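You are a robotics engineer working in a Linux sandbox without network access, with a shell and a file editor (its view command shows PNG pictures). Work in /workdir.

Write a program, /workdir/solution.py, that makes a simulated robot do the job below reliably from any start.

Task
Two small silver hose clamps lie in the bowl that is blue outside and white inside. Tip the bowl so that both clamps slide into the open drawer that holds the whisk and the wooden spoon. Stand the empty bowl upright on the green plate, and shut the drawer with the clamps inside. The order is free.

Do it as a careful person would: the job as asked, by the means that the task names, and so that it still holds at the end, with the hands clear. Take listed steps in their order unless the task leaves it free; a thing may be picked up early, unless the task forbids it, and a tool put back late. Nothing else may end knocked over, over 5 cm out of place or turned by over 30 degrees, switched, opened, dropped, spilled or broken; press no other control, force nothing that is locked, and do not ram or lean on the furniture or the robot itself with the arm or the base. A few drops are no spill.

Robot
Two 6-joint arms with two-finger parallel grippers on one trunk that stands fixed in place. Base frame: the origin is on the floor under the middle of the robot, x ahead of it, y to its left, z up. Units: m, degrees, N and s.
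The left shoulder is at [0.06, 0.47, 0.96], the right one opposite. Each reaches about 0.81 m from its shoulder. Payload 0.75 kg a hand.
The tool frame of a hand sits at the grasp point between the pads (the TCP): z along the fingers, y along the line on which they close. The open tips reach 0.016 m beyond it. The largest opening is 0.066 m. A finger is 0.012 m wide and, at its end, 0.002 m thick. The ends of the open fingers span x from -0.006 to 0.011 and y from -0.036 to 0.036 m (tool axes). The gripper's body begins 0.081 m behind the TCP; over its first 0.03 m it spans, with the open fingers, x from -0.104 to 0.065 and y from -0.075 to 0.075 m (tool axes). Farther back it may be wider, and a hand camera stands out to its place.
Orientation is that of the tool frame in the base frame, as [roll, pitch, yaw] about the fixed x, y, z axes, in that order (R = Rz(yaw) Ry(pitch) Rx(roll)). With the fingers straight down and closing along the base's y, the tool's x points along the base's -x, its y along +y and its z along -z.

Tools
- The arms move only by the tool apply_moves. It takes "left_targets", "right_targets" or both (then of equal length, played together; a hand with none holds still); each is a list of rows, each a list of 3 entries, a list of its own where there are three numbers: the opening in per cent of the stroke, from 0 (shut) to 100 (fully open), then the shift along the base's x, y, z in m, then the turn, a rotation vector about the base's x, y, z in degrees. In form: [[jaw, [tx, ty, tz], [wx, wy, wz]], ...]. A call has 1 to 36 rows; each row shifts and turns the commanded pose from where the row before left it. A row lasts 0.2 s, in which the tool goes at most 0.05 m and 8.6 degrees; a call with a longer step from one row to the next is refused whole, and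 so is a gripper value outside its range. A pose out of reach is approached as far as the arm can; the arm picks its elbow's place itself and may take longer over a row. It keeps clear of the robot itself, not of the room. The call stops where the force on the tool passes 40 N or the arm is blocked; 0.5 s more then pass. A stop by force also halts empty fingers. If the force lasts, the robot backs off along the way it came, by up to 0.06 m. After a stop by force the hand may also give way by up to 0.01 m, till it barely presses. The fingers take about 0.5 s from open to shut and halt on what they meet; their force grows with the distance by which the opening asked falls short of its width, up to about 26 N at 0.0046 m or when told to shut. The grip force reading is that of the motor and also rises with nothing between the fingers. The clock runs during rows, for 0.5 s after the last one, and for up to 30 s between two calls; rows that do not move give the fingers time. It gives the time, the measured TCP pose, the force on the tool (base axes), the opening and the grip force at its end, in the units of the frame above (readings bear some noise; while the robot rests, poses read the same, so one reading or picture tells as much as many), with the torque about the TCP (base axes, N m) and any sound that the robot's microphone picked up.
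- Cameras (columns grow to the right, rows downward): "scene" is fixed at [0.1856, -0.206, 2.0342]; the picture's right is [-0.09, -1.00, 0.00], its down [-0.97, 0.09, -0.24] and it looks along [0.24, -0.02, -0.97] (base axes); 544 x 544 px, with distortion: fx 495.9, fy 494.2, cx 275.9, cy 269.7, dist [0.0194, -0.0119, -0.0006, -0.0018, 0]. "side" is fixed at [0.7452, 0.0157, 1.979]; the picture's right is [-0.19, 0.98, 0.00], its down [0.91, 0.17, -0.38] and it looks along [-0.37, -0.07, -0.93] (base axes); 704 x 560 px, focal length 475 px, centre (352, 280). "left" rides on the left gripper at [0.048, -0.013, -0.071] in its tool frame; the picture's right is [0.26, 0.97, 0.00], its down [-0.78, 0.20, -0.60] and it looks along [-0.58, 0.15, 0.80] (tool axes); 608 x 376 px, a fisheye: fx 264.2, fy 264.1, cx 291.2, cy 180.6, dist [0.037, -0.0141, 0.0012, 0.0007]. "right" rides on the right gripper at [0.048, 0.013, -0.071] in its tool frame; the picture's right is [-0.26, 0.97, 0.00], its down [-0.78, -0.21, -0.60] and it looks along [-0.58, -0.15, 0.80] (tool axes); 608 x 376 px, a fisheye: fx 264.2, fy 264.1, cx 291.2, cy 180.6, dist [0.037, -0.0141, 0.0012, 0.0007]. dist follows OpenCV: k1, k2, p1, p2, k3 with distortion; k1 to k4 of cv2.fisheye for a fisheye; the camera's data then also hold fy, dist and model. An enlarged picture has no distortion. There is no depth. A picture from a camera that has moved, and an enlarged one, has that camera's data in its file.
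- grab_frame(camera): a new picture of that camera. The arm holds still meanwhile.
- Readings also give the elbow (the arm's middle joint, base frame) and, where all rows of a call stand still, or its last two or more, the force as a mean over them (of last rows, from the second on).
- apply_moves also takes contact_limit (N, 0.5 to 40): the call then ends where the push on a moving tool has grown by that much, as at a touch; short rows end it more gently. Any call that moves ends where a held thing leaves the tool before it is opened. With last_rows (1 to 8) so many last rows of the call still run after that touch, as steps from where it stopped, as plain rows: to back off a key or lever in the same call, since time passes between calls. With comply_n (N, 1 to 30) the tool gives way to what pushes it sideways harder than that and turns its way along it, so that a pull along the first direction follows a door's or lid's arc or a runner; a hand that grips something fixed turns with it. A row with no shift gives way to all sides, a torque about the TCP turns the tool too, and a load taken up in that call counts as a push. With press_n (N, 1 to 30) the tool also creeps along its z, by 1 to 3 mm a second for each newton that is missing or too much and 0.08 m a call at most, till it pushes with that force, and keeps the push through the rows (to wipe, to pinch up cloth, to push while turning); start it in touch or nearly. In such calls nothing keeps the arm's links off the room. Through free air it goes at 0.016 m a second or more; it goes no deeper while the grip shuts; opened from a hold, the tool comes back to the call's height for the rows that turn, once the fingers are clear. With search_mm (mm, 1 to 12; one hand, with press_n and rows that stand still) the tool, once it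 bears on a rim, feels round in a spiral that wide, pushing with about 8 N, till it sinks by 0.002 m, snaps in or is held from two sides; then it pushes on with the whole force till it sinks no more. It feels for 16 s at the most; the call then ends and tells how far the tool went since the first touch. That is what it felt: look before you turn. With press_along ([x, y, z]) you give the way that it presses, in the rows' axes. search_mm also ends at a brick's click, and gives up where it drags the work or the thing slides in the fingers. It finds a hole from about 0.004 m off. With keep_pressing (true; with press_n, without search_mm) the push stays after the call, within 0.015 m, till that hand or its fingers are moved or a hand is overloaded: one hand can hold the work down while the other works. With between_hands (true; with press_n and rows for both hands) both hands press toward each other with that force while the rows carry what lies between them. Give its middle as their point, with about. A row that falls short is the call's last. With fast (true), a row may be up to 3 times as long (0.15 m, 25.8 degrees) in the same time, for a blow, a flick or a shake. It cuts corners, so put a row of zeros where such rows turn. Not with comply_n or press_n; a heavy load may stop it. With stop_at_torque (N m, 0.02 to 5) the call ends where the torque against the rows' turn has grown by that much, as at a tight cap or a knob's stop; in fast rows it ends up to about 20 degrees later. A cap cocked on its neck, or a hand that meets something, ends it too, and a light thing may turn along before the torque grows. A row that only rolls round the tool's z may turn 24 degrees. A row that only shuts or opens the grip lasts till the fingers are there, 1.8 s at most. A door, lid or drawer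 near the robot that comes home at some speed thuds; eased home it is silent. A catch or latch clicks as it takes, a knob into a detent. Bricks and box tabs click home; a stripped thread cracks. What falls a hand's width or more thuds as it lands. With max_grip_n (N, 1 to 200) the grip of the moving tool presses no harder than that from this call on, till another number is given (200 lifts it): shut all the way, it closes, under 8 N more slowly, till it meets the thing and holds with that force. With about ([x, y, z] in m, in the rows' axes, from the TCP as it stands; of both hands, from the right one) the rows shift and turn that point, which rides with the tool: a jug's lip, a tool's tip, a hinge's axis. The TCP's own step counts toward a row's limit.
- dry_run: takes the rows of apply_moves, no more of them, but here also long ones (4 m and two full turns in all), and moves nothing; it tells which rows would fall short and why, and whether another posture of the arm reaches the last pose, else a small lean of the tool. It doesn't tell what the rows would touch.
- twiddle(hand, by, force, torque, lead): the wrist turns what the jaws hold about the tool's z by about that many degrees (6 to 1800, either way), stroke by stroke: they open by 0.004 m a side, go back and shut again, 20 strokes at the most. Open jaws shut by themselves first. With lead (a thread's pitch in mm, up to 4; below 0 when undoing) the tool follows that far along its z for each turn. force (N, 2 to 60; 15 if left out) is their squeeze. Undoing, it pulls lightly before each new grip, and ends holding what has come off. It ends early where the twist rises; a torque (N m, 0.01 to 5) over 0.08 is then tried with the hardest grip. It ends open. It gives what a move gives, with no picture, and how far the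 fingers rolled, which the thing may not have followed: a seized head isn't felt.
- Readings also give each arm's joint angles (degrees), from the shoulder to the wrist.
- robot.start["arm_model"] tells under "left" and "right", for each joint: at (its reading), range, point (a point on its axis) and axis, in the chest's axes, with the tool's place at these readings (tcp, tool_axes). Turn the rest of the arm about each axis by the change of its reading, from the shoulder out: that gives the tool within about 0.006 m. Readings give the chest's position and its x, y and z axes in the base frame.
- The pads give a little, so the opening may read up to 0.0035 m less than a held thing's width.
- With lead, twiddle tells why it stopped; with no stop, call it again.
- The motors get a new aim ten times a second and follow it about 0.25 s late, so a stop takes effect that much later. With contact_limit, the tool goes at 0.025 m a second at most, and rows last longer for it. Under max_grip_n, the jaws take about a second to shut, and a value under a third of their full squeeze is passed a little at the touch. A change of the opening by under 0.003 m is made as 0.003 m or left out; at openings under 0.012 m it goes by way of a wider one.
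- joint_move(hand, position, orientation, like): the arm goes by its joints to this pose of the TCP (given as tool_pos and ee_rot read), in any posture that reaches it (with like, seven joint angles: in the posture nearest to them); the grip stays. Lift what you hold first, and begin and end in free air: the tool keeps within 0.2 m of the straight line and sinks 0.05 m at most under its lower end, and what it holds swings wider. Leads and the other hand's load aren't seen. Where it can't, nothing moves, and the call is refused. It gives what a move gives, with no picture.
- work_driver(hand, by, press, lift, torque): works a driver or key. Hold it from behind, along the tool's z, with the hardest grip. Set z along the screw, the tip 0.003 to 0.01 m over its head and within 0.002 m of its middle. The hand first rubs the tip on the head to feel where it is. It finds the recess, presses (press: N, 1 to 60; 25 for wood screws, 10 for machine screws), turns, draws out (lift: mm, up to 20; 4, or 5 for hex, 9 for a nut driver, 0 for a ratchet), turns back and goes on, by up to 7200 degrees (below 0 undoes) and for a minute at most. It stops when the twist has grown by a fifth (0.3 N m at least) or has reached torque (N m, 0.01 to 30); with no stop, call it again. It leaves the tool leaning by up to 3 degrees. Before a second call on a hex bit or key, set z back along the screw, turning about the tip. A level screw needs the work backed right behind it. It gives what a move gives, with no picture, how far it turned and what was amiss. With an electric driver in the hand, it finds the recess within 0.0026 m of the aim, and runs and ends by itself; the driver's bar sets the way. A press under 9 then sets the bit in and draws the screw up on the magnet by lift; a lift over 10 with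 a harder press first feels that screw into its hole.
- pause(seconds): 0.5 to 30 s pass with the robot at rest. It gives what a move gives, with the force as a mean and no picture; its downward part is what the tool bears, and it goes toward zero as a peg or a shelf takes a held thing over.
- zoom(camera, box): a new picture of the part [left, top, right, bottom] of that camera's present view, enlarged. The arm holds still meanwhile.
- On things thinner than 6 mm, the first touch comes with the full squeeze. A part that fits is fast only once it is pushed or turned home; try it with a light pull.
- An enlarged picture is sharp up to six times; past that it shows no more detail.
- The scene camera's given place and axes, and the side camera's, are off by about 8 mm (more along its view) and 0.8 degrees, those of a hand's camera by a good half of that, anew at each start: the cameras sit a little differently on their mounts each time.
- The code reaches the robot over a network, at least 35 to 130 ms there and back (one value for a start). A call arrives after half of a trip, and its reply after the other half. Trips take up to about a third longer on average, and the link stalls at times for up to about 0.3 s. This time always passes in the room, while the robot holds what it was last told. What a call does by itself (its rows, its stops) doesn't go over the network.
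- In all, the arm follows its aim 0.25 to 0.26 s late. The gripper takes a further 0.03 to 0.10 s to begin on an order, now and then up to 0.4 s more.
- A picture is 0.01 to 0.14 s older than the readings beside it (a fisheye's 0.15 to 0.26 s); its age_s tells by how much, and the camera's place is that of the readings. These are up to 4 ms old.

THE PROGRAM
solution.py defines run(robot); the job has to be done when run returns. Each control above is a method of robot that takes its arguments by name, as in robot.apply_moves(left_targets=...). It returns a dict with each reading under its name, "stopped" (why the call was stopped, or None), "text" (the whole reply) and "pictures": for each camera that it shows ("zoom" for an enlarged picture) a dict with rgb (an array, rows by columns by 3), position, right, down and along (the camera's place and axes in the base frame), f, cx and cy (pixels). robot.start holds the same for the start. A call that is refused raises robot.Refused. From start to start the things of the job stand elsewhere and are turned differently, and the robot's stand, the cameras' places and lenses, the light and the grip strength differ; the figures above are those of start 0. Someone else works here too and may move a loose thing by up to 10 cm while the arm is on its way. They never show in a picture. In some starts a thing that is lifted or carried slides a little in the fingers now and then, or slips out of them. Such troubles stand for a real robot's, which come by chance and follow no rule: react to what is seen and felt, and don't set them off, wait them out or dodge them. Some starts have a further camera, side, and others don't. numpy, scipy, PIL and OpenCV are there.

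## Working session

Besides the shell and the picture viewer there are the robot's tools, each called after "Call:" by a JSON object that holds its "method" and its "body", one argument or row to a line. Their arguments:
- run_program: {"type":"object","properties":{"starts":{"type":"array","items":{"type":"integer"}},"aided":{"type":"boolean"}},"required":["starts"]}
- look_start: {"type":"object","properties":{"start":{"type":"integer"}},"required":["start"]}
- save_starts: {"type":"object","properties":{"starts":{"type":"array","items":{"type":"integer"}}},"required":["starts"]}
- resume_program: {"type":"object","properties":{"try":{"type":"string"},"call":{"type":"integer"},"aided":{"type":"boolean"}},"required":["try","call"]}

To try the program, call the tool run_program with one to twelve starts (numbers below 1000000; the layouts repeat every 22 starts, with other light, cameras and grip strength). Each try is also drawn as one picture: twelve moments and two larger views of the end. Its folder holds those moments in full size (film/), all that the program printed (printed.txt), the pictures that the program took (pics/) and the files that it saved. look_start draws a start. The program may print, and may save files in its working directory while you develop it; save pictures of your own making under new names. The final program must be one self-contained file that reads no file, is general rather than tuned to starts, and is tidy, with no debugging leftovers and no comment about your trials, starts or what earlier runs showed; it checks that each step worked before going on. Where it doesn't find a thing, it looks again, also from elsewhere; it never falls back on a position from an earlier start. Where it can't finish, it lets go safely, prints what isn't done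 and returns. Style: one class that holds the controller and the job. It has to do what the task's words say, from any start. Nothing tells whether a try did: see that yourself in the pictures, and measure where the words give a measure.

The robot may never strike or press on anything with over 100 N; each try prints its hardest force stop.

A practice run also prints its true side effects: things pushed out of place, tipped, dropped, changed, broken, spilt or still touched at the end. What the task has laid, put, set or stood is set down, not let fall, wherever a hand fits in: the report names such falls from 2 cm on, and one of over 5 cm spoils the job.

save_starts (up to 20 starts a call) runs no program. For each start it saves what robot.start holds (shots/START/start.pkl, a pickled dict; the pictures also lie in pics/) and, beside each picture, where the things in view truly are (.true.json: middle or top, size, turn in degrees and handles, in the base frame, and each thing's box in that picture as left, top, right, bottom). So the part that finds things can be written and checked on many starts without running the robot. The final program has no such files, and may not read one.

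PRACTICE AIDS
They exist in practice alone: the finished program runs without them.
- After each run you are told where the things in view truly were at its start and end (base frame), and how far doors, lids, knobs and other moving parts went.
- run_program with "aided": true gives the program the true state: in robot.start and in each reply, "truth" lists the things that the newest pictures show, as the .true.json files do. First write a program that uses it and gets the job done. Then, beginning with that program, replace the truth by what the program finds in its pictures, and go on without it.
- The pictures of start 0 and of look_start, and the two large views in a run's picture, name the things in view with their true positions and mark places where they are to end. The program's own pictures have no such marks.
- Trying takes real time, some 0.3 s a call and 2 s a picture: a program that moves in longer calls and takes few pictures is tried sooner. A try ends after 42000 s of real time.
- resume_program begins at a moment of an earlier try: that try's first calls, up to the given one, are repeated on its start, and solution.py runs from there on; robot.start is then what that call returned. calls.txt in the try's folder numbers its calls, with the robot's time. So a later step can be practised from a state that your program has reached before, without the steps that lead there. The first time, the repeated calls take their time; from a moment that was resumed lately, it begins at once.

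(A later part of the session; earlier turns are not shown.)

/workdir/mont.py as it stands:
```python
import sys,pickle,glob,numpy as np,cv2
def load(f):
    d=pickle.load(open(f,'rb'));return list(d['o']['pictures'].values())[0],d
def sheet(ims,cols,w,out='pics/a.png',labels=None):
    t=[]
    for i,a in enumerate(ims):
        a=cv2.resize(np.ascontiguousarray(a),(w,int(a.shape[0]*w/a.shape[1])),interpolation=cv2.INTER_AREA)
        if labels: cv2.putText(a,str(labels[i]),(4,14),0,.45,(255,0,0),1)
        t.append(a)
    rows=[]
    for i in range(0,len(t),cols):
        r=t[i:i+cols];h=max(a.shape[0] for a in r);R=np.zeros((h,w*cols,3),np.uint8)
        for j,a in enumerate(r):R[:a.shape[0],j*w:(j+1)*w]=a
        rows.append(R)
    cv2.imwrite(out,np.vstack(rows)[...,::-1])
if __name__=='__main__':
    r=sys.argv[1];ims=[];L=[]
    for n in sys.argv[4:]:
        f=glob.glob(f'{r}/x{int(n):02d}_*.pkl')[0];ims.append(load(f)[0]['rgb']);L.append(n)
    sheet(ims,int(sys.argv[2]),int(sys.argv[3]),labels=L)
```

Call:
{"method": "run_program", "body": {
  "starts": [1,6,7,9,12,18],
  "aided": true
}}

```text
start 1: the program ran to its end; ended at 86 s after 64 calls; force stops 0; side effects: none; picture: runs/007_start1/film.png
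truly, at the start (base frame, m): cereal bowl middle [0.658, -0.304, 0.948], turned -135.0 degrees; utensil drawer top [0.55, -0.086, 0.701], turned -135.0 degrees; hose clamp middle [0.655, -0.306, 0.928], turned -135.0 degrees; hose clamp middle [0.648, -0.314, 0.928], turned -135.0 degrees; side plate middle [0.506, -0.479, 0.924], turned 18.0 degrees; utensil drawer middle [0.521, -0.057, 0.727], slid to 0.38 (shut 0.0, open 0.42)
truly, at the end (base frame, m): cereal bowl middle [0.513, -0.483, 0.954], turned -153.0 degrees; hose clamp middle [0.734, -0.301, 0.707], turned 63.0 degrees; hose clamp middle [0.739, -0.292, 0.707], turned 63.0 degrees; side plate middle [0.506, -0.479, 0.924], turned 19.0 degrees; utensil drawer middle [0.789, -0.326, 0.727], slid to 0.0 (shut 0.0, open 0.42)
truly, parts that move: utensil drawer slides from 0 (shut) to 420 (open) mm: 380 at the start, -0 to 380 on the way, 0 at the end; towel drawer slides from 0 (shut) to 420 (open) mm: 0 at the start, 0 to 0 on the way, 0 at the end; supply cupboard door turns from 0 (shut) to 105 (open) degrees: 0 at the start, 0 to 0 on the way, 0 at the end
0.513, -0.483, 0.954, 0), (0.464, -0.033, 0.707, 0), (0.469, -0.023, 0.707, 0), (0.521, -0.057, 0.727, 0.38)]
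push 71.4 [ 0.315 -0.01   0.807] err [-0.011  0.002 -0.003] [-0.2  2.2  0.4] None [ 68  46  70 -18  67 -61] [-6.4, -1.9, 2.8] 0.0 22.2 []
     [(0.513, -0.483, 0.954, 0), (0.486, -0.054, 0.707, 0), (0.491, -0.045, 0.707, 0), (0.542, -0.079, 0.727, 0.3493)]
push 74.2 [ 0.431 -0.124  0.803] err [-0.007  0.004 -0.001] [0.4 1.9 0.4] None [ 59  50  72 -44  77 -58] [1.5, 8.8, 2.7] 0.0 21.9 []
     [(0.513, -0.483, 0.954, 0), (0.606, -0.175, 0.707, 0), (0.611, -0.165, 0.707, 0), (0.663, -0.199, 0.727, 0.1791)]
push 76.6 [ 0.516 -0.209  0.798] err [-0.006  0.006 -0.002] [0.1 2.  0.5] None [ 51  57  74 -68  79 -52] [-10.1, -7.2, 6.3] 0.0 21.8 []
     [(0.513, -0.483, 0.954, 0), (0.691, -0.259, 0.707, 0), (0.696, -0.25, 0.707, 0), (0.748, -0.284, 0.727, 0.0591)]
home 78.3 [ 0.534 -0.226  0.798] err [-0.006  0.006 -0.001] [0.1 1.6 0.1] None [ 48  57  74 -70  78 -51] [2.2, 8.4, 1.4] 0.0 21.4 []
     [(0.513, -0.483, 0.954, 0), (0.709, -0.277, 0.707, 0), (0.714, -0.267, 0.707, 0), (0.765, -0.302, 0.727, 0.0339)]
  tip [-0.018 -0.11  -0.124]
home 79.7 [ 0.544 -0.237  0.798] err [-0.006  0.006 -0.001] [0.1 1.3 0.1] None [ 47  57  75 -71  76 -51] [-0.2, 7.4, 2.7] 0.0 21.2 []
     [(0.513, -0.483, 0.954, 0), (0.719, -0.287, 0.707, 0), (0.724, -0.277, 0.707, 0), (0.776, -0.312, 0.727, 0.0196)]
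  tip [-0.004 -0.11  -0.124]
home 80.9 [ 0.555 -0.247  0.798] err [-0.004  0.002 -0.002] [ 0.1  1.3 -0.5] None [ 44  57  75 -72  75 -52] [-2.6, 3.4, 2.9] 0.0 22.0 ['heard: click']
     [(0.513, -0.483, 0.954, 0), (0.734, -0.301, 0.707, 0), (0.739, -0.292, 0.707, 0), (0.789, -0.326, 0.727, -0.0)]
  tip [ 0.016 -0.112 -0.124]
off 82.1 [ 0.512 -0.205  0.798] err [-0.002 -0.004 -0.007] [-0.8  1.7  0.1] None [ 50  57  75 -68  78 -51] [-0.9, -1.9, 0.1] 0.0655 0.2 []
     [(0.513, -0.483, 0.954, 0), (0.734, -0.301, 0.707, 0), (0.739, -0.292, 0.707, 0), (0.789, -0.326, 0.727, 0.0)]
off 83.8 [ 0.457 -0.15   0.852] err [-0.002 -0.008 -0.021] [-2.4  2.4 -0.3] None [ 56  49  74 -52  81 -60] [-1.7, -4.3, -7.2] 0.0655 0.0 []
     [(0.513, -0.483, 0.954, 0), (0.734, -0.301, 0.707, 0), (0.739, -0.292, 0.707, 0), (0.789, -0.326, 0.727, 0.0)]
off 86.1 [ 0.4   -0.099  1.054] err [ 0.002  0.    -0.021] [-2.9  2.4 -0. ] None [ 62  25  69 -41  85 -76] [-0.9, -3.5, -8.7] 0.0655 0.1 []
     [(0.513, -0.483, 0.954, 0), (0.734, -0.301, 0.707, 0), (0.739, -0.292, 0.707, 0), (0.789, -0.326, 0.727, 0.0)]

start 6: the program ran to its end; ended at 89 s after 64 calls; force stops 0; side effects: none; picture: runs/007_start6/film.png
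truly, at the start (base frame, m): cereal bowl middle [0.658, -0.375, 0.948], turned -135.0 degrees; utensil drawer top [0.55, -0.157, 0.701], turned -135.0 degrees; hose clamp middle [0.655, -0.377, 0.928], turned -135.0 degrees; hose clamp middle [0.648, -0.384, 0.928], turned -135.0 degrees; side plate middle [0.456, -0.572, 0.924], turned -154.0 degrees; utensil drawer middle [0.521, -0.128, 0.727], slid to 0.38 (shut 0.0, open 0.42)
truly, at the end (base frame, m): cereal bowl middle [0.456, -0.565, 0.954], turned -153.0 degrees; hose clamp middle [0.799, -0.4, 0.707], turned 120.0 degrees; hose clamp middle [0.793, -0.39, 0.707], turned 120.0 degrees; side plate middle [0.456, -0.572, 0.924], turned -154.0 degrees; utensil drawer middle [0.789, -0.396, 0.727], slid to 0.0 (shut 0.0, open 0.42)
truly, parts that move: utensil drawer slides from 0 (shut) to 420 (open) mm: 380 at the start, 0 to 380 on the way, 0 at the end; towel drawer slides from 0 (shut) to 420 (open) mm: 0 at the start, 0 to 0 on the way, 0 at the end
     [(0.456, -0.565, 0.954, 0), (0.529, -0.13, 0.707, 180), (0.523, -0.121, 0.707, 180), (0.521, -0.128, 0.727, 0.38)]
p1 72.8 [ 0.271 -0.033  0.808] err [-0.002  0.     0.005] [0.6 0.8 0.4] None [ 68  39  80 -11  66 -62] [1.2, 4.8, 6.2] 0.0 25.7 []
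     [(0.456, -0.565, 0.954, 0), (0.529, -0.13, 0.707, 180), (0.523, -0.121, 0.707, 180), (0.521, -0.128, 0.727, 0.38)]
push 74.7 [ 0.316 -0.078  0.807] err [-0.01   0.003 -0.011] [-0.4  2.4  0.5] None [ 64  39  84 -16  64 -64] [2.7, 15.7, -6.1] 0.0 25.5 []
     [(0.456, -0.565, 0.954, 0), (0.557, -0.158, 0.707, 180), (0.551, -0.149, 0.707, 180), (0.549, -0.156, 0.727, 0.3394)]
push 77.5 [ 0.431 -0.194  0.803] err [-0.006  0.007  0.002] [1.3 1.5 0.6] None [ 55  41  91 -48  67 -53] [-1.1, 5.9, 2.9] 0.0 26.3 []
     [(0.456, -0.565, 0.954, 0), (0.675, -0.276, 0.707, 180), (0.669, -0.267, 0.707, 180), (0.667, -0.274, 0.727, 0.1725)]
push 79.9 [ 0.516 -0.279  0.798] err [-0.008  0.006  0.   ] [0.6 2.1 0.9] None [ 46  49  92 -74  71 -44] [-13.3, -8.7, 7.1] 0.0 25.4 []
     [(0.456, -0.565, 0.954, 0), (0.758, -0.359, 0.707, 180), (0.753, -0.35, 0.707, 180), (0.751, -0.358, 0.727, 0.0545)]
home 81.6 [ 0.534 -0.296  0.798] err [-0.008  0.005  0.001] [0.3 1.9 0.4] None [ 43  49  91 -76  71 -44] [-14.3, -5.2, 6.9] 0.0 25.8 []
     [(0.456, -0.565, 0.954, 0), (0.776, -0.377, 0.707, 180), (0.77, -0.368, 0.707, 180), (0.769, -0.375, 0.727, 0.0294)]
  tip [-0.019 -0.112 -0.122]
home 83.0 [ 0.544 -0.307  0.798] err [-0.005 -0.001  0.   ] [ 0.2  1.7 -0.3] None [ 40  50  91 -78  70 -44] [-11.9, -7.7, 8.6] 0.0 26.1 ['heard: click']
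     [(0.456, -0.565, 0.954, 0), (0.799, -0.4, 0.707, 180), (0.793, -0.39, 0.707, 180), (0.789, -0.396, 0.727, 0.0)]
  tip [ 0.001 -0.114 -0.122]
off 84.3 [ 0.512 -0.275  0.798] err [-0.001 -0.003 -0.006] [-0.2  1.8 -0. ] None [ 45  50  91 -73  71 -44] [9.3, 7.0, -3.9] 0.0661 0.1 []
     [(0.456, -0.565, 0.954, 0), (0.799, -0.4, 0.707, 180), (0.793, -0.39, 0.707, 180), (0.789, -0.396, 0.727, 0.0)]
off 86.1 [ 0.457 -0.22   0.852] err [-0.004 -0.005 -0.017] [-1.5  2.5 -0.1] None [ 52  39  92 -55  72 -55] [2.7, 2.7, -9.7] 0.0661 0.0 []
     [(0.456, -0.565, 0.954, 0), (0.799, -0.4, 0.707, 180), (0.793, -0.39, 0.707, 180), (0.789, -0.396, 0.727, 0.0)]
off 88.4 [ 0.402 -0.165  1.054] err [ 0.003  0.001 -0.019] [-1.9  2.5 -0.2] None [ 57  24  70 -38  96 -80] [-0.1, -0.8, -9.6] 0.0661 0.1 []
     [(0.456, -0.565, 0.954, 0), (0.799, -0.4, 0.707, 180), (0.793, -0.39, 0.707, 180), (0.789, -0.396, 0.727, 0.0)]

start 7: the program ran to its end; ended at 84 s after 64 calls; force stops 0; side effects: none; picture: runs/007_start7/film.png
truly, at the start (base frame, m): cereal bowl middle [0.658, -0.304, 0.948], turned -135.0 degrees; utensil drawer top [0.55, -0.086, 0.701], turned -135.0 degrees; hose clamp middle [0.656, -0.306, 0.928], turned -135.0 degrees; hose clamp middle [0.648, -0.314, 0.928], turned -135.0 degrees; side plate middle [0.478, -0.435, 0.924], turned -141.0 degrees; utensil drawer middle [0.521, -0.057, 0.727], slid to 0.38 (shut 0.0, open 0.42); bottle brush middle [0.446, -0.177, 0.733], turned -45.0 degrees
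truly, at the end (base frame, m): cereal bowl middle [0.479, -0.44, 0.954], turned -148.0 degrees; hose clamp middle [0.729, -0.372, 0.711], turned 101.0 degrees; hose clamp middle [0.727, -0.362, 0.713], turned 101.0 degrees; side plate middle [0.478, -0.435, 0.924], turned -141.0 degrees; utensil drawer middle [0.789, -0.325, 0.727], slid to -0.0 (shut 0.0, open 0.42)
truly, parts that move: utensil drawer slides from 0 (shut) to 420 (open) mm: 380 at the start, -0 to 380 on the way, -0 at the end; towel drawer slides from 0 (shut) to 420 (open) mm: 0 at the start, 0 to 0 on the way, 0 at the end; supply cupboard door turns from 0 (shut) to 105 (open) degrees: 0 at the start, 0 to 0 on the way, 0 at the end
9, -0.44, 0.954, 0), (0.46, -0.102, 0.711, 15), (0.459, -0.092, 0.713, 15), (0.521, -0.057, 0.727, 0.38)]
push 69.2 [ 0.315 -0.01   0.807] err [-0.012  0.002 -0.001] [-0.1  2.   0.6] None [ 68  46  70 -18  67 -61] [-5.4, -2.1, 1.8] 0.0 24.6 []
     [(0.479, -0.44, 0.954, 0), (0.48, -0.123, 0.711, 15), (0.479, -0.112, 0.713, 15), (0.541, -0.077, 0.727, 0.351)]
push 71.9 [ 0.431 -0.124  0.803] err [-0.009  0.005  0.001] [0.4 1.8 0.5] None [ 60  50  72 -44  77 -58] [0.5, 8.3, 3.1] 0.0 24.5 []
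     [(0.479, -0.44, 0.954, 0), (0.6, -0.243, 0.711, 15), (0.599, -0.232, 0.713, 15), (0.661, -0.197, 0.727, 0.1819)]
push 74.2 [ 0.516 -0.209  0.798] err [-0.008  0.006  0.   ] [0.4 1.5 0.4] None [ 51  56  75 -68  79 -51] [0.6, 6.8, 2.4] 0.0 24.0 []
     [(0.479, -0.44, 0.954, 0), (0.686, -0.328, 0.711, 14), (0.684, -0.318, 0.713, 14), (0.747, -0.283, 0.727, 0.0605)]
home 75.8 [ 0.534 -0.226  0.798] err [-0.008  0.007  0.   ] [0.3 1.4 0.2] None [ 49  56  75 -70  78 -51] [-6.6, 0.6, 5.2] 0.0 23.9 []
     [(0.479, -0.44, 0.954, 0), (0.703, -0.346, 0.711, 14), (0.701, -0.335, 0.713, 14), (0.764, -0.3, 0.727, 0.0363)]
  tip [-0.021 -0.111 -0.122]
home 77.2 [ 0.544 -0.237  0.798] err [-0.007  0.005  0.   ] [0.3 1.1 0. ] None [ 47  57  75 -71  76 -51] [-2.6, 5.8, 3.8] 0.0 24.4 []
     [(0.479, -0.44, 0.954, 0), (0.715, -0.358, 0.711, 14), (0.713, -0.347, 0.713, 14), (0.776, -0.312, 0.727, 0.0193)]
  tip [-0.004 -0.111 -0.122]
home 78.3 [ 0.555 -0.247  0.798] err [-0.005  0.001 -0.001] [ 0.3  1.3 -0.8] None [ 44  57  75 -72  75 -51] [-0.1, 4.8, 2.9] 0.0 24.3 ['heard: click']
     [(0.479, -0.44, 0.954, 0), (0.729, -0.372, 0.711, 14), (0.727, -0.362, 0.713, 14), (0.789, -0.325, 0.727, -0.0)]
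  tip [ 0.016 -0.114 -0.123]
off 79.5 [ 0.512 -0.205  0.798] err [-0.004 -0.005 -0.005] [-0.9  1.7 -0.3] None [ 50  57  75 -68  79 -51] [-4.5, -7.8, 2.9] 0.0657 0.0 []
     [(0.479, -0.44, 0.954, 0), (0.729, -0.372, 0.711, 14), (0.727, -0.362, 0.713, 14), (0.789, -0.325, 0.727, -0.0)]
off 81.2 [ 0.457 -0.15   0.852] err [-0.004 -0.009 -0.022] [-2.5  2.6 -0.4] None [ 56  49  74 -51  81 -60] [-1.2, -4.5, -7.8] 0.0657 0.0 []
     [(0.479, -0.44, 0.954, 0), (0.729, -0.372, 0.711, 14), (0.727, -0.362, 0.713, 14), (0.789, -0.325, 0.727, -0.0)]
off 83.6 [ 0.4   -0.099  1.054] err [ 0.002  0.    -0.019] [-2.6  2.2 -0.2] None [ 62  25  69 -41  85 -76] [0.2, -1.5, -8.0] 0.0657 0.0 []
     [(0.479, -0.44, 0.954, 0), (0.729, -0.372, 0.711, 14), (0.727, -0.362, 0.713, 14), (0.789, -0.325, 0.727, -0.0)]

start 9: the program ran to its end; ended at 87 s after 64 calls; force stops 0; side effects: none; picture: runs/007_start9/film.png
truly, at the start (base frame, m): cereal bowl middle [0.693, -0.339, 0.948], turned -135.0 degrees; utensil drawer top [0.585, -0.122, 0.701], turned -135.0 degrees; hose clamp middle [0.691, -0.342, 0.928], turned -135.0 degrees; hose clamp middle [0.683, -0.349, 0.928], turned -135.0 degrees; side plate middle [0.513, -0.499, 0.924], turned -137.0 degrees; utensil drawer middle [0.556, -0.092, 0.727], slid to 0.38 (shut 0.0, open 0.42)
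truly, at the end (base frame, m): cereal bowl middle [0.519, -0.503, 0.954], turned -154.0 degrees; hose clamp middle [0.781, -0.351, 0.707], turned 119.0 degrees; hose clamp middle [0.776, -0.342, 0.707], turned 119.0 degrees; side plate middle [0.513, -0.499, 0.924], turned -137.0 degrees; utensil drawer middle [0.825, -0.361, 0.727], slid to 0.0 (shut 0.0, open 0.42)
truly, parts that move: utensil drawer slides from 0 (shut) to 420 (open) mm: 380 at the start, 0 to 380 on the way, 0 at the end; towel drawer slides from 0 (shut) to 420 (open) mm: 0 at the start, 0 to 0 on the way, 0 at the end; supply cupboard door turns from 0 (shut) to 105 (open) degrees: 0 at the start, 0 to 0 on the way, 0 at the end
.503, 0.954, 0), (0.503, -0.08, 0.713, 20), (0.499, -0.07, 0.712, 20), (0.556, -0.092, 0.727, 0.38)]
push 71.7 [ 0.352 -0.044  0.807] err [-0.012  0.004 -0.003] [-0.   1.7  0.7] None [ 63  46  70 -16  70 -67] [-12.8, -17.2, 2.2] 0.0 24.5 []
     [(0.519, -0.503, 0.954, 0), (0.518, -0.095, 0.713, 19), (0.514, -0.085, 0.712, 19), (0.571, -0.107, 0.727, 0.359)]
push 74.5 [ 0.467 -0.159  0.803] err [-0.007  0.008 -0.001] [0.7 1.9 0.3] None [ 54  49  74 -46  73 -61] [-1.3, 5.4, 2.7] 0.0 24.6 []
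     [(0.519, -0.503, 0.954, 0), (0.637, -0.214, 0.713, 20), (0.634, -0.204, 0.711, 20), (0.69, -0.226, 0.727, 0.1903)]
push 76.9 [ 0.552 -0.244  0.798] err [-0.006  0.01  -0.001] [0.8 1.5 1. ] None [ 46  56  75 -71  74 -52] [-7.1, -1.6, 5.5] 0.0 25.3 []
     [(0.519, -0.503, 0.954, 0), (0.724, -0.3, 0.713, 19), (0.72, -0.29, 0.711, 19), (0.776, -0.312, 0.727, 0.0686)]
home 78.6 [ 0.57  -0.261  0.798] err [-0.008  0.008 -0.002] [0.2 1.5 0.5] None [ 43  57  75 -74  73 -52] [-9.1, -1.5, 6.5] 0.0 25.1 []
     [(0.519, -0.503, 0.954, 0), (0.741, -0.317, 0.713, 19), (0.737, -0.307, 0.711, 19), (0.794, -0.33, 0.727, 0.0441)]
  tip [-0.022 -0.11  -0.124]
home 80.0 [ 0.58  -0.272  0.798] err [-0.009  0.009 -0.002] [0.4 1.3 0.5] None [ 42  57  75 -74  72 -52] [-7.8, 0.8, 4.3] 0.0 24.5 []
     [(0.519, -0.503, 0.954, 0), (0.751, -0.327, 0.713, 19), (0.748, -0.317, 0.711, 19), (0.804, -0.34, 0.727, 0.0297)]
  tip [-0.008 -0.11  -0.125]
home 81.2 [ 0.591 -0.282  0.798] err [-0.007 -0.    -0.003] [ 0.1  1.5 -0.6] None [ 39  57  74 -75  71 -53] [-15.5, -12.0, 8.3] 0.0 25.0 ['heard: click']
     [(0.519, -0.503, 0.954, 0), (0.776, -0.351, 0.713, 19), (0.772, -0.341, 0.711, 19), (0.825, -0.361, 0.727, 0.0)]
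  tip [ 0.015 -0.115 -0.125]
off 82.5 [ 0.548 -0.24   0.798] err [-0.004 -0.002 -0.009] [-0.6  1.7 -0.3] None [ 45  57  75 -71  75 -52] [-0.3, -1.4, 0.1] 0.0658 0.1 []
     [(0.519, -0.503, 0.954, 0), (0.781, -0.351, 0.707, 0), (0.776, -0.342, 0.707, 0), (0.825, -0.361, 0.727, 0.0)]
off 84.2 [ 0.493 -0.185  0.852] err [-0.005 -0.004 -0.024] [-2.2  2.6 -0.2] None [ 51  48  76 -54  76 -62] [0.5, 0.0, -8.7] 0.0658 0.1 []
     [(0.519, -0.503, 0.954, 0), (0.781, -0.351, 0.707, 0), (0.776, -0.342, 0.707, 0), (0.825, -0.361, 0.727, 0.0)]
off 86.5 [ 0.436 -0.133  1.054] err [ 0.002  0.002 -0.023] [-2.8  2.5  0. ] None [ 56  26  68 -40  84 -81] [-0.6, -3.1, -9.2] 0.0658 0.0 []
     [(0.519, -0.503, 0.954, 0), (0.781, -0.351, 0.707, 0), (0.776, -0.342, 0.707, 0), (0.825, -0.361, 0.727, 0.0)]

start 12: the program ran to its end; ended at 79 s after 63 calls; force stops 0; side effects: none; picture: runs/007_start12/film.png
truly, at the start (base frame, m): cereal bowl middle [0.658, -0.304, 0.948], turned -135.0 degrees; utensil drawer top [0.55, -0.086, 0.701], turned -135.0 degrees; hose clamp middle [0.655, -0.306, 0.928], turned -135.0 degrees; hose clamp middle [0.648, -0.314, 0.928], turned -135.0 degrees; side plate middle [0.497, -0.463, 0.924], turned 103.0 degrees; utensil drawer middle [0.521, -0.057, 0.727], slid to 0.38 (shut 0.0, open 0.42); mug middle [0.442, -0.838, 0.961], turned -165.0 degrees; teacup middle [0.396, -0.997, 0.945], turned 5.0 degrees
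truly, at the end (base frame, m): cereal bowl middle [0.505, -0.464, 0.954], turned -150.0 degrees; hose clamp middle [0.696, -0.344, 0.711], turned 0.0 degrees; hose clamp middle [0.707, -0.344, 0.712], turned 1.0 degrees; side plate middle [0.497, -0.463, 0.924], turned 103.0 degrees; utensil drawer middle [0.789, -0.326, 0.727], slid to 0.0 (shut 0.0, open 0.42)
truly, parts that move: utensil drawer slides from 0 (shut) to 420 (open) mm: 380 at the start, 0 to 380 on the way, 0 at the end; towel drawer slides from 0 (shut) to 420 (open) mm: 0 at the start, 0 to 0 on the way, 0 at the end; supply cupboard door turns from 0 (shut) to 105 (open) degrees: 0 at the start, 0 to 0 on the way, 0 at the end
-0.464, 0.954, 0), (0.426, -0.071, 0.711, 15), (0.436, -0.071, 0.713, 15), (0.521, -0.057, 0.727, 0.38)]
push 64.9 [ 0.315 -0.01   0.807] err [-0.01   0.004 -0.002] [0.7 0.9 1. ] None [ 69  45  71 -19  66 -60] [-2.3, 7.6, 2.9] 0.0 25.8 []
     [(0.505, -0.464, 0.954, 0), (0.442, -0.088, 0.711, 15), (0.453, -0.087, 0.713, 15), (0.537, -0.073, 0.727, 0.3566)]
push 67.7 [ 0.431 -0.124  0.803] err [-0.007  0.006 -0.001] [0.9 0.8 1.3] None [ 60  50  73 -45  76 -57] [-0.6, 6.7, 3.1] 0.0 25.7 []
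     [(0.505, -0.464, 0.954, 0), (0.562, -0.208, 0.711, 15), (0.573, -0.207, 0.713, 15), (0.657, -0.193, 0.727, 0.1869)]
push 70.0 [ 0.516 -0.209  0.798] err [-0.006  0.008 -0.002] [0.6 0.8 1.3] None [ 51  56  75 -69  78 -50] [-3.0, 1.9, 4.0] 0.0 25.9 []
     [(0.505, -0.464, 0.954, 0), (0.648, -0.294, 0.711, 15), (0.659, -0.294, 0.713, 15), (0.743, -0.28, 0.727, 0.065)]
home 71.6 [ 0.534 -0.226  0.798] err [-0.006  0.008 -0.002] [0.5 0.9 1.3] None [ 49  57  76 -71  76 -50] [-2.2, 4.6, 3.9] 0.0 25.7 []
     [(0.505, -0.464, 0.954, 0), (0.665, -0.311, 0.711, 15), (0.676, -0.311, 0.713, 15), (0.761, -0.297, 0.727, 0.0408)]
  tip [-0.02  -0.108 -0.124]
home 73.0 [ 0.544 -0.237  0.798] err [-0.006  0.008 -0.002] [0.1 0.8 1.4] None [ 47  57  76 -72  75 -50] [0.7, 9.4, 2.3] 0.0 26.0 []
     [(0.505, -0.464, 0.954, 0), (0.676, -0.322, 0.711, 15), (0.687, -0.322, 0.713, 15), (0.772, -0.308, 0.727, 0.025)]
  tip [-0.004 -0.108 -0.124]
home 74.2 [ 0.555 -0.247  0.798] err [-0.002  0.001 -0.002] [0.  0.8 0.5] None [ 44  57  76 -74  74 -51] [4.1, 4.7, 2.8] 0.0 25.8 ['heard: click']
     [(0.505, -0.464, 0.954, 0), (0.696, -0.344, 0.711, 14), (0.707, -0.344, 0.712, 14), (0.789, -0.326, 0.727, 0.0)]
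  tip [ 0.018 -0.111 -0.124]
off 75.4 [ 0.512 -0.205  0.798] err [-0.003 -0.004 -0.006] [-0.7  1.1  0.7] None [ 51  57  76 -68  78 -50] [-8.5, -11.2, 4.1] 0.0659 0.0 []
     [(0.505, -0.464, 0.954, 0), (0.696, -0.344, 0.711, 14), (0.707, -0.344, 0.712, 14), (0.789, -0.326, 0.727, 0.0)]
off 77.0 [ 0.457 -0.15   0.852] err [-0.003 -0.007 -0.023] [-2.3  1.8  0.6] None [ 56  48  75 -52  80 -59] [0.1, -1.0, -8.1] 0.0659 0.1 []
     [(0.505, -0.464, 0.954, 0), (0.696, -0.344, 0.711, 14), (0.707, -0.344, 0.712, 14), (0.789, -0.326, 0.727, 0.0)]
off 79.2 [ 0.4   -0.099  1.054] err [ 0.002  0.002 -0.024] [-2.4  1.4  0.3] None [ 63  25  70 -41  84 -75] [0.5, -0.2, -8.1] 0.0659 0.1 []
     [(0.505, -0.464, 0.954, 0), (0.696, -0.344, 0.711, 14), (0.707, -0.344, 0.712, 14), (0.789, -0.326, 0.727, 0.0)]

start 18: the program ran to its end; ended at 87 s after 65 calls; force stops 0; side effects: none; picture: runs/007_start18/film.png
truly, at the start (base frame, m): cereal bowl middle [0.658, -0.516, 0.948], turned -135.0 degrees; utensil drawer top [0.55, -0.298, 0.701], turned -135.0 degrees; hose clamp middle [0.655, -0.518, 0.928], turned -135.0 degrees; hose clamp middle [0.648, -0.526, 0.928], turned -135.0 degrees; side plate middle [0.508, -0.672, 0.924], turned -38.0 degrees; utensil drawer middle [0.521, -0.269, 0.727], slid to 0.38 (shut 0.0, open 0.42); bottle brush middle [0.445, -0.389, 0.733], turned -45.0 degrees
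truly, at the end (base frame, m): cereal bowl middle [0.515, -0.67, 0.954], turned -149.0 degrees; hose clamp middle [0.745, -0.537, 0.714], turned 109.0 degrees; hose clamp middle [0.742, -0.527, 0.712], turned 110.0 degrees; side plate middle [0.508, -0.672, 0.924], turned -38.0 degrees; utensil drawer middle [0.789, -0.538, 0.727], slid to -0.0 (shut 0.0, open 0.42)
truly, parts that move: utensil drawer slides from 0 (shut) to 420 (open) mm: 380 at the start, -0 to 380 on the way, -0 at the end; supply cupboard door turns from 0 (shut) to 105 (open) degrees: 0 at the start, 0 to 0 on the way, 0 at the end
(0.485, -0.277, 0.713, 23), (0.54, -0.288, 0.727, 0.3525)]
push 73.0 [ 0.431 -0.336  0.803] err [-0.006  0.003  0.002] [1.3 1.1 0.1] None [ 42  27 119 -63  52 -44] [-5.7, 0.4, 4.6] 0.0 22.9 []
     [(0.515, -0.67, 0.954, 0), (0.602, -0.403, 0.716, 22), (0.601, -0.393, 0.713, 22), (0.656, -0.404, 0.727, 0.1893)]
push 75.4 [ 0.516 -0.421  0.798] err [-0.008  0.001 -0.   ] [0.9 1.7 0.2] None [ 29  40 115 -93  61 -29] [-14.0, -3.7, 8.2] 0.0 22.4 []
     [(0.515, -0.67, 0.954, 0), (0.687, -0.486, 0.716, 22), (0.685, -0.476, 0.713, 22), (0.739, -0.487, 0.727, 0.0717)]
home 77.1 [ 0.534 -0.438  0.798] err [-0.008  0.001 -0.001] [1.  1.6 0.2] None [ 26  41 113 -96  60 -29] [-12.6, -0.5, 6.9] 0.0 22.8 []
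     [(0.515, -0.67, 0.954, 0), (0.706, -0.504, 0.715, 22), (0.704, -0.494, 0.713, 22), (0.756, -0.505, 0.727, 0.0467)]
  tip [-0.016 -0.115 -0.123]
home 78.5 [ 0.544 -0.449  0.798] err [-0.008  0.001 -0.001] [1.  1.5 0.3] None [ 24  41 112 -98  59 -30] [-16.1, -1.4, 8.6] 0.0 22.6 []
     [(0.515, -0.67, 0.954, 0), (0.718, -0.514, 0.715, 22), (0.716, -0.504, 0.712, 22), (0.767, -0.515, 0.727, 0.0324)]
  tip [-0.002 -0.115 -0.123]
home 79.7 [ 0.555 -0.459  0.798] err [-0.008  0.    -0.001] [1.  1.6 0.1] None [ 21  42 110 -99  58 -31] [-14.4, -2.0, 6.3] 0.0 22.9 []
     [(0.515, -0.67, 0.954, 0), (0.732, -0.525, 0.714, 21), (0.729, -0.515, 0.712, 21), (0.778, -0.526, 0.727, 0.0161)]
  tip [ 0.014 -0.115 -0.123]
home 81.1 [ 0.565 -0.47   0.798] err [-0.007 -0.001  0.   ] [1.  1.4 0.1] None [  19   42  109 -100   57  -32] [-16.4, -1.5, 9.4] 0.0 22.1 ['heard: click']
     [(0.515, -0.67, 0.954, 0), (0.745, -0.537, 0.714, 21), (0.742, -0.527, 0.712, 21), (0.789, -0.538, 0.727, -0.0)]
  tip [ 0.03  -0.116 -0.122]
off 82.6 [ 0.512 -0.417  0.798] err [-0.006 -0.006 -0.013] [-0.3  2.5  0. ] None [ 29  42 114 -93  61 -29] [11.2, 5.3, -13.7] 0.0657 0.2 []
     [(0.515, -0.67, 0.954, 0), (0.745, -0.537, 0.714, 21), (0.742, -0.527, 0.712, 21), (0.789, -0.538, 0.727, -0.0)]
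off 84.3 [ 0.457 -0.362  0.852] err [-0.003 -0.005 -0.009] [-0.5  2.2 -0.3] None [ 37  25 118 -68  57 -48] [10.4, 7.2, -10.0] 0.0657 0.1 []
     [(0.515, -0.67, 0.954, 0), (0.745, -0.537, 0.714, 21), (0.742, -0.527, 0.712, 21), (0.789, -0.538, 0.727, -0.0)]
off 86.6 [ 0.403 -0.307  1.054] err [ 0.    -0.004 -0.013] [-1.   2.6 -0.1] None [ 44   2 100 -38  82 -86] [0.6, -0.3, -8.8] 0.0657 0.2 []
     [(0.515, -0.67, 0.954, 0), (0.745, -0.537, 0.714, 21), (0.742, -0.527, 0.712, 21), (0.789, -0.538, 0.727, -0.0)]
```

```bash
cd /workdir; grep -l MOVED runs/007*/printed.txt; cat > summ.py <<'E'
import sys,re,ast,glob,numpy as np
for f in sys.argv[1:]:
    L=open(f+'/printed.txt').read().split('\n');o=[]
    for a,b in zip(L,L[1:]):
        t=a.split(' ')[0]
        if t in('shut','lift','swing','t80','t90','t100','t110','back','overplate','set','open'):
            T=ast.literal_eval(b.strip());g=re.findall(r'\] (0\.\d+) ',a)[-1];F=np.linalg.norm(ast.literal_eval(re.findall(r'\] (\[-?[\d.]+, [^\]]*\])',a)[0]))
            cl=T[1][2] if len(T)>1 else -1
            o.append(f"{t}:{T[0][3]}°,g{float(g)*1000:.1f},F{F:.0f}"+(f",c{cl:.2f}" if t[0]=='t' else '')+(' THUD' if 'heard' in a else ''))
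    print(f[5:],' '.join(o))
E
python3 summ.py runs/006* runs/007*; grep -h heard runs/007*/printed.txt | grep -v '^home' | cut -c1-20,150-260
```

```text
006_start0 shut:1°,g9.9,F18 lift:4°,g9.9,F17 swing:48°,g9.9,F12 t80:77°,g9.9,F10,c0.85 t90:85°,g9.9,F27,c0.83 t100:92°,g9.9,F25,c0.72 t110:101°,g9.9,F24,c0.72 back:42°,g9.9,F13 overplate:3°,g9.9,F16 set:1°,g9.9,F6 set:1°,g9.9,F15 open:0°,g36.9,F7
007_start1 shut:0°,g10.1,F4 lift:3°,g10.1,F19 swing:49°,g10.1,F15 t80:74°,g9.7,F2,c0.85 t90:82°,g9.7,F26,c0.71 THUD t100:91°,g9.7,F24,c0.71 t110:100°,g9.7,F23,c0.71 back:40°,g9.7,F12 overplate:3°,g9.7,F16 set:5°,g9.7,F4 set:6°,g9.7,F13 open:0°,g36.7,F2
007_start12 shut:1°,g10.4,F5 lift:2°,g10.0,F17 swing:46°,g3.0,F3 t80:73°,g3.0,F16,c0.84 t90:81°,g3.0,F27,c0.82 t100:90°,g3.0,F24,c0.73 t110:100°,g3.0,F23,c0.71 back:43°,g3.0,F12 overplate:4°,g3.0,F17 set:7°,g3.0,F9 set:10°,g3.0,F19 open:0°,g36.3,F6
007_start18 shut:6°,g9.7,F5 lift:3°,g9.7,F14 swing:48°,g9.7,F22 t80:74°,g9.7,F23,c0.84 t90:83°,g9.7,F22,c0.84 t100:93°,g9.7,F17,c0.72 THUD t110:103°,g9.7,F17,c0.72 back:46°,g9.7,F25 overplate:4°,g9.7,F19 set:5°,g9.7,F5 set:6°,g9.7,F9 open:0°,g36.8,F7
007_start6 shut:0°,g10.1,F6 lift:5°,g9.9,F16 swing:46°,g9.9,F21 t80:75°,g9.9,F24,c0.83 t90:86°,g9.6,F25,c0.81 t100:97°,g9.6,F24,c0.71 t110:107°,g9.6,F23,c0.71 back:44°,g9.6,F12 overplate:4°,g9.9,F15 set:3°,g9.9,F5 set:1°,g9.9,F11 open:0°,g36.8,F8
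007_start7 shut:1°,g9.9,F8 lift:3°,g9.9,F17 swing:49°,g9.9,F23 t80:78°,g9.9,F7,c0.85 t90:86°,g9.9,F26,c0.80 t100:91°,g9.7,F24,c0.71 t110:101°,g9.7,F24,c0.71 back:42°,g9.7,F12 overplate:3°,g9.9,F16 set:1°,g9.9,F5 set:0°,g9.9,F13 open:0°,g35.9,F7
007_start9 shut:1°,g11.2,F25 lift:26°,g20.2,F21 swing:44°,g10.1,F5 t80:73°,g3.9,F3,c0.85 t90:80°,g3.9,F22,c0.80 t100:89°,g3.9,F26,c0.79 t110:98°,g3.9,F24,c0.71 back:42°,g3.9,F13 overplate:5°,g3.4,F18 set:7°,g3.4,F9 set:10°,g3.4,F18 open:0°,g36.4,F7
t90 33.0 [ 0.55  -0.ud']
t100 33.0 [ 0.525 -0rd: thud']
```

```bash
cd /workdir; ls runs/007_start9/*.pkl | xargs -n1 basename | sed 's/.pkl//' | tr '\n' ' '; grep -A1 -E '^(settle|down|shut|lift|swing|overplate|low|set|open)' runs/007_start9/printed.txt | cut -c1-170 | sed 's/), (0.*//' ;  grep -A1 -E '^(lift|swing|overplate|set)' runs/007_start12/printed.txt | cut -c1-170| sed 's/), (0.*//'; python3 -c "
from mont import *
ims=[];L=[]
for r,ns in(('007_start9',[3,4,5,6,12,15]),('007_start12',[5,6,12])):
  for n in ns: ims.append(load(glob.glob(f'runs/{r}/x{n:02d}_*.pkl')[0])[0]['rgb']);L.append(f'{r} {n}')
sheet(ims,3,500,labels=L)"
```

```text
x00_scene x01_right x02_right x03_right x04_right x05_right x06_right x07_right x08_right x09_scene x10_right x11_scene x12_right x13_scene x14_right x15_right x16_right x17_scene x18_right x19_scene x20_right x21_right x22_right x23_scene x24_right x25_right x26_right x27_right x28_right x29_scene down 13.8 [ 0.623 -0.353  0.97 ] err [-0.004 -0.001 -0.   ] [-0.5  0.2 -0.3] None [12 29 69 -1 60 91] [5.1, 0.1, 6.6] 0.0661 0.1 []
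     [(0.693, -0.339, 0.948, 0
settle 14.6 [ 0.627 -0.352  0.97 ] err [-0.007 -0.    -0.005] [-0.9  0.7 -0.8] None [12 30 69  0 60 91] [-22.8, -4.6, -4.5] 0.0661 0.1 []
     [(0.693, -0.339, 0.948, 0
shut 15.9 [ 0.627 -0.352  0.97 ] err [-0.007 -0.    -0.006] [-0.9  0.9 -0.3] None [12 30 68  0 60 90] [-24.6, -5.0, -0.2] 0.0112 33.2 []
     [(0.692, -0.339, 0.949, 1
lift 17.8 [ 0.623 -0.353  1.03 ] err [-0.003 -0.001 -0.022] [-1.   2.1 -0.7] None [12 30 59 -1 70 91] [-18.2, -4.6, -9.6] 0.0202 1.5 []
     [(0.675, -0.344, 0.96, 26
swing 29.3 [ 0.546 -0.16   0.974] err [-0.002 -0.004 -0.004] [ 0.2  1.9 -0.2] None [ 36  29  69 -12  59 -60] [2.8, 0.8, 3.9] 0.0101 33.4 []
     [(0.507, -0.16, 0.902, 44
--
overplate 50.4 [ 0.442 -0.494  1.033] err [ 0.     0.002 -0.014] [-0.2  2.3  0.1] None [ -3  -8 109   0  58  90] [18.3, -0.9, 1.1] 0.0034 33.7 []
     [(0.516, -0.501, 0.994, 5
low 52.0 [ 0.442 -0.494  0.998] err [-0.002  0.    -0.002] [-0.6  0.8 -0. ] None [ -3  -8 114  -1  52  91] [4.8, -0.5, 4.9] 0.0034 32.4 []
     [(0.515, -0.503, 0.973, 6
set 53.9 [ 0.442 -0.494  0.978] err [-0.002  0.     0.002] [-0.6 -0.1 -0. ] None [ -3  -7 117  -1  47  91] [2.2, -0.1, 8.8] 0.0034 32.5 []
     [(0.515, -0.503, 0.958, 7
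set 55.4 [ 0.442 -0.494  0.966] err [0.001 0.    0.011] [-0.8 -1.5 -0. ] None [ -3  -7 118  -1  45  91] [2.8, -1.5, 17.3] 0.0034 32.8 []
     [(0.518, -0.504, 0.96, 10
open 56.4 [ 0.442 -0.494  0.966] err [-0.     0.001  0.004] [-0.5 -0.5  0.1] None [ -3  -7 118  -1  45  91] [1.3, 1.6, 6.4] 0.0364 0.1 []
     [(0.525, -0.504, 0.954, 0
lift 13.2 [ 0.59  -0.323  1.03 ] err [-0.002  0.    -0.021] [-1.5  3.4 -0.2] None [16 25 66 -1 69 90] [-13.4, -3.7, -9.5] 0.01 33.5 []
     [(0.659, -0.306, 0.989, 2
swing 24.8 [ 0.521 -0.123  0.974] err [-0.002 -0.002 -0.006] [-0.2  0.8 -0.3] None [ 41  29  70 -14  58 -59] [-1.7, -2.5, 0.9] 0.003 32.6 []
     [(0.489, -0.122, 0.896, 46
--
overplate 45.3 [ 0.426 -0.464  1.033] err [ 0.002  0.002 -0.013] [-0.6  3.2  0.4] None [  2 -10 111  -1  59  90] [17.0, 0.8, 0.9] 0.003 33.1 []
     [(0.502, -0.463, 0.991, 4
--
set 48.6 [ 0.426 -0.464  0.978] err [0.    0.001 0.005] [-0.3  0.8  0.2] None [  1 -10 119   0  49  90] [-0.9, -1.1, 8.9] 0.003 32.7 []
     [(0.502, -0.466, 0.958, 7
set 50.0 [ 0.426 -0.464  0.966] err [0.003 0.001 0.014] [-0.4 -0.8  0.3] None [  1 -10 120   0  46  90] [1.1, 1.0, 19.0] 0.003 32.4 []
     [(0.506, -0.466, 0.96, 10
```

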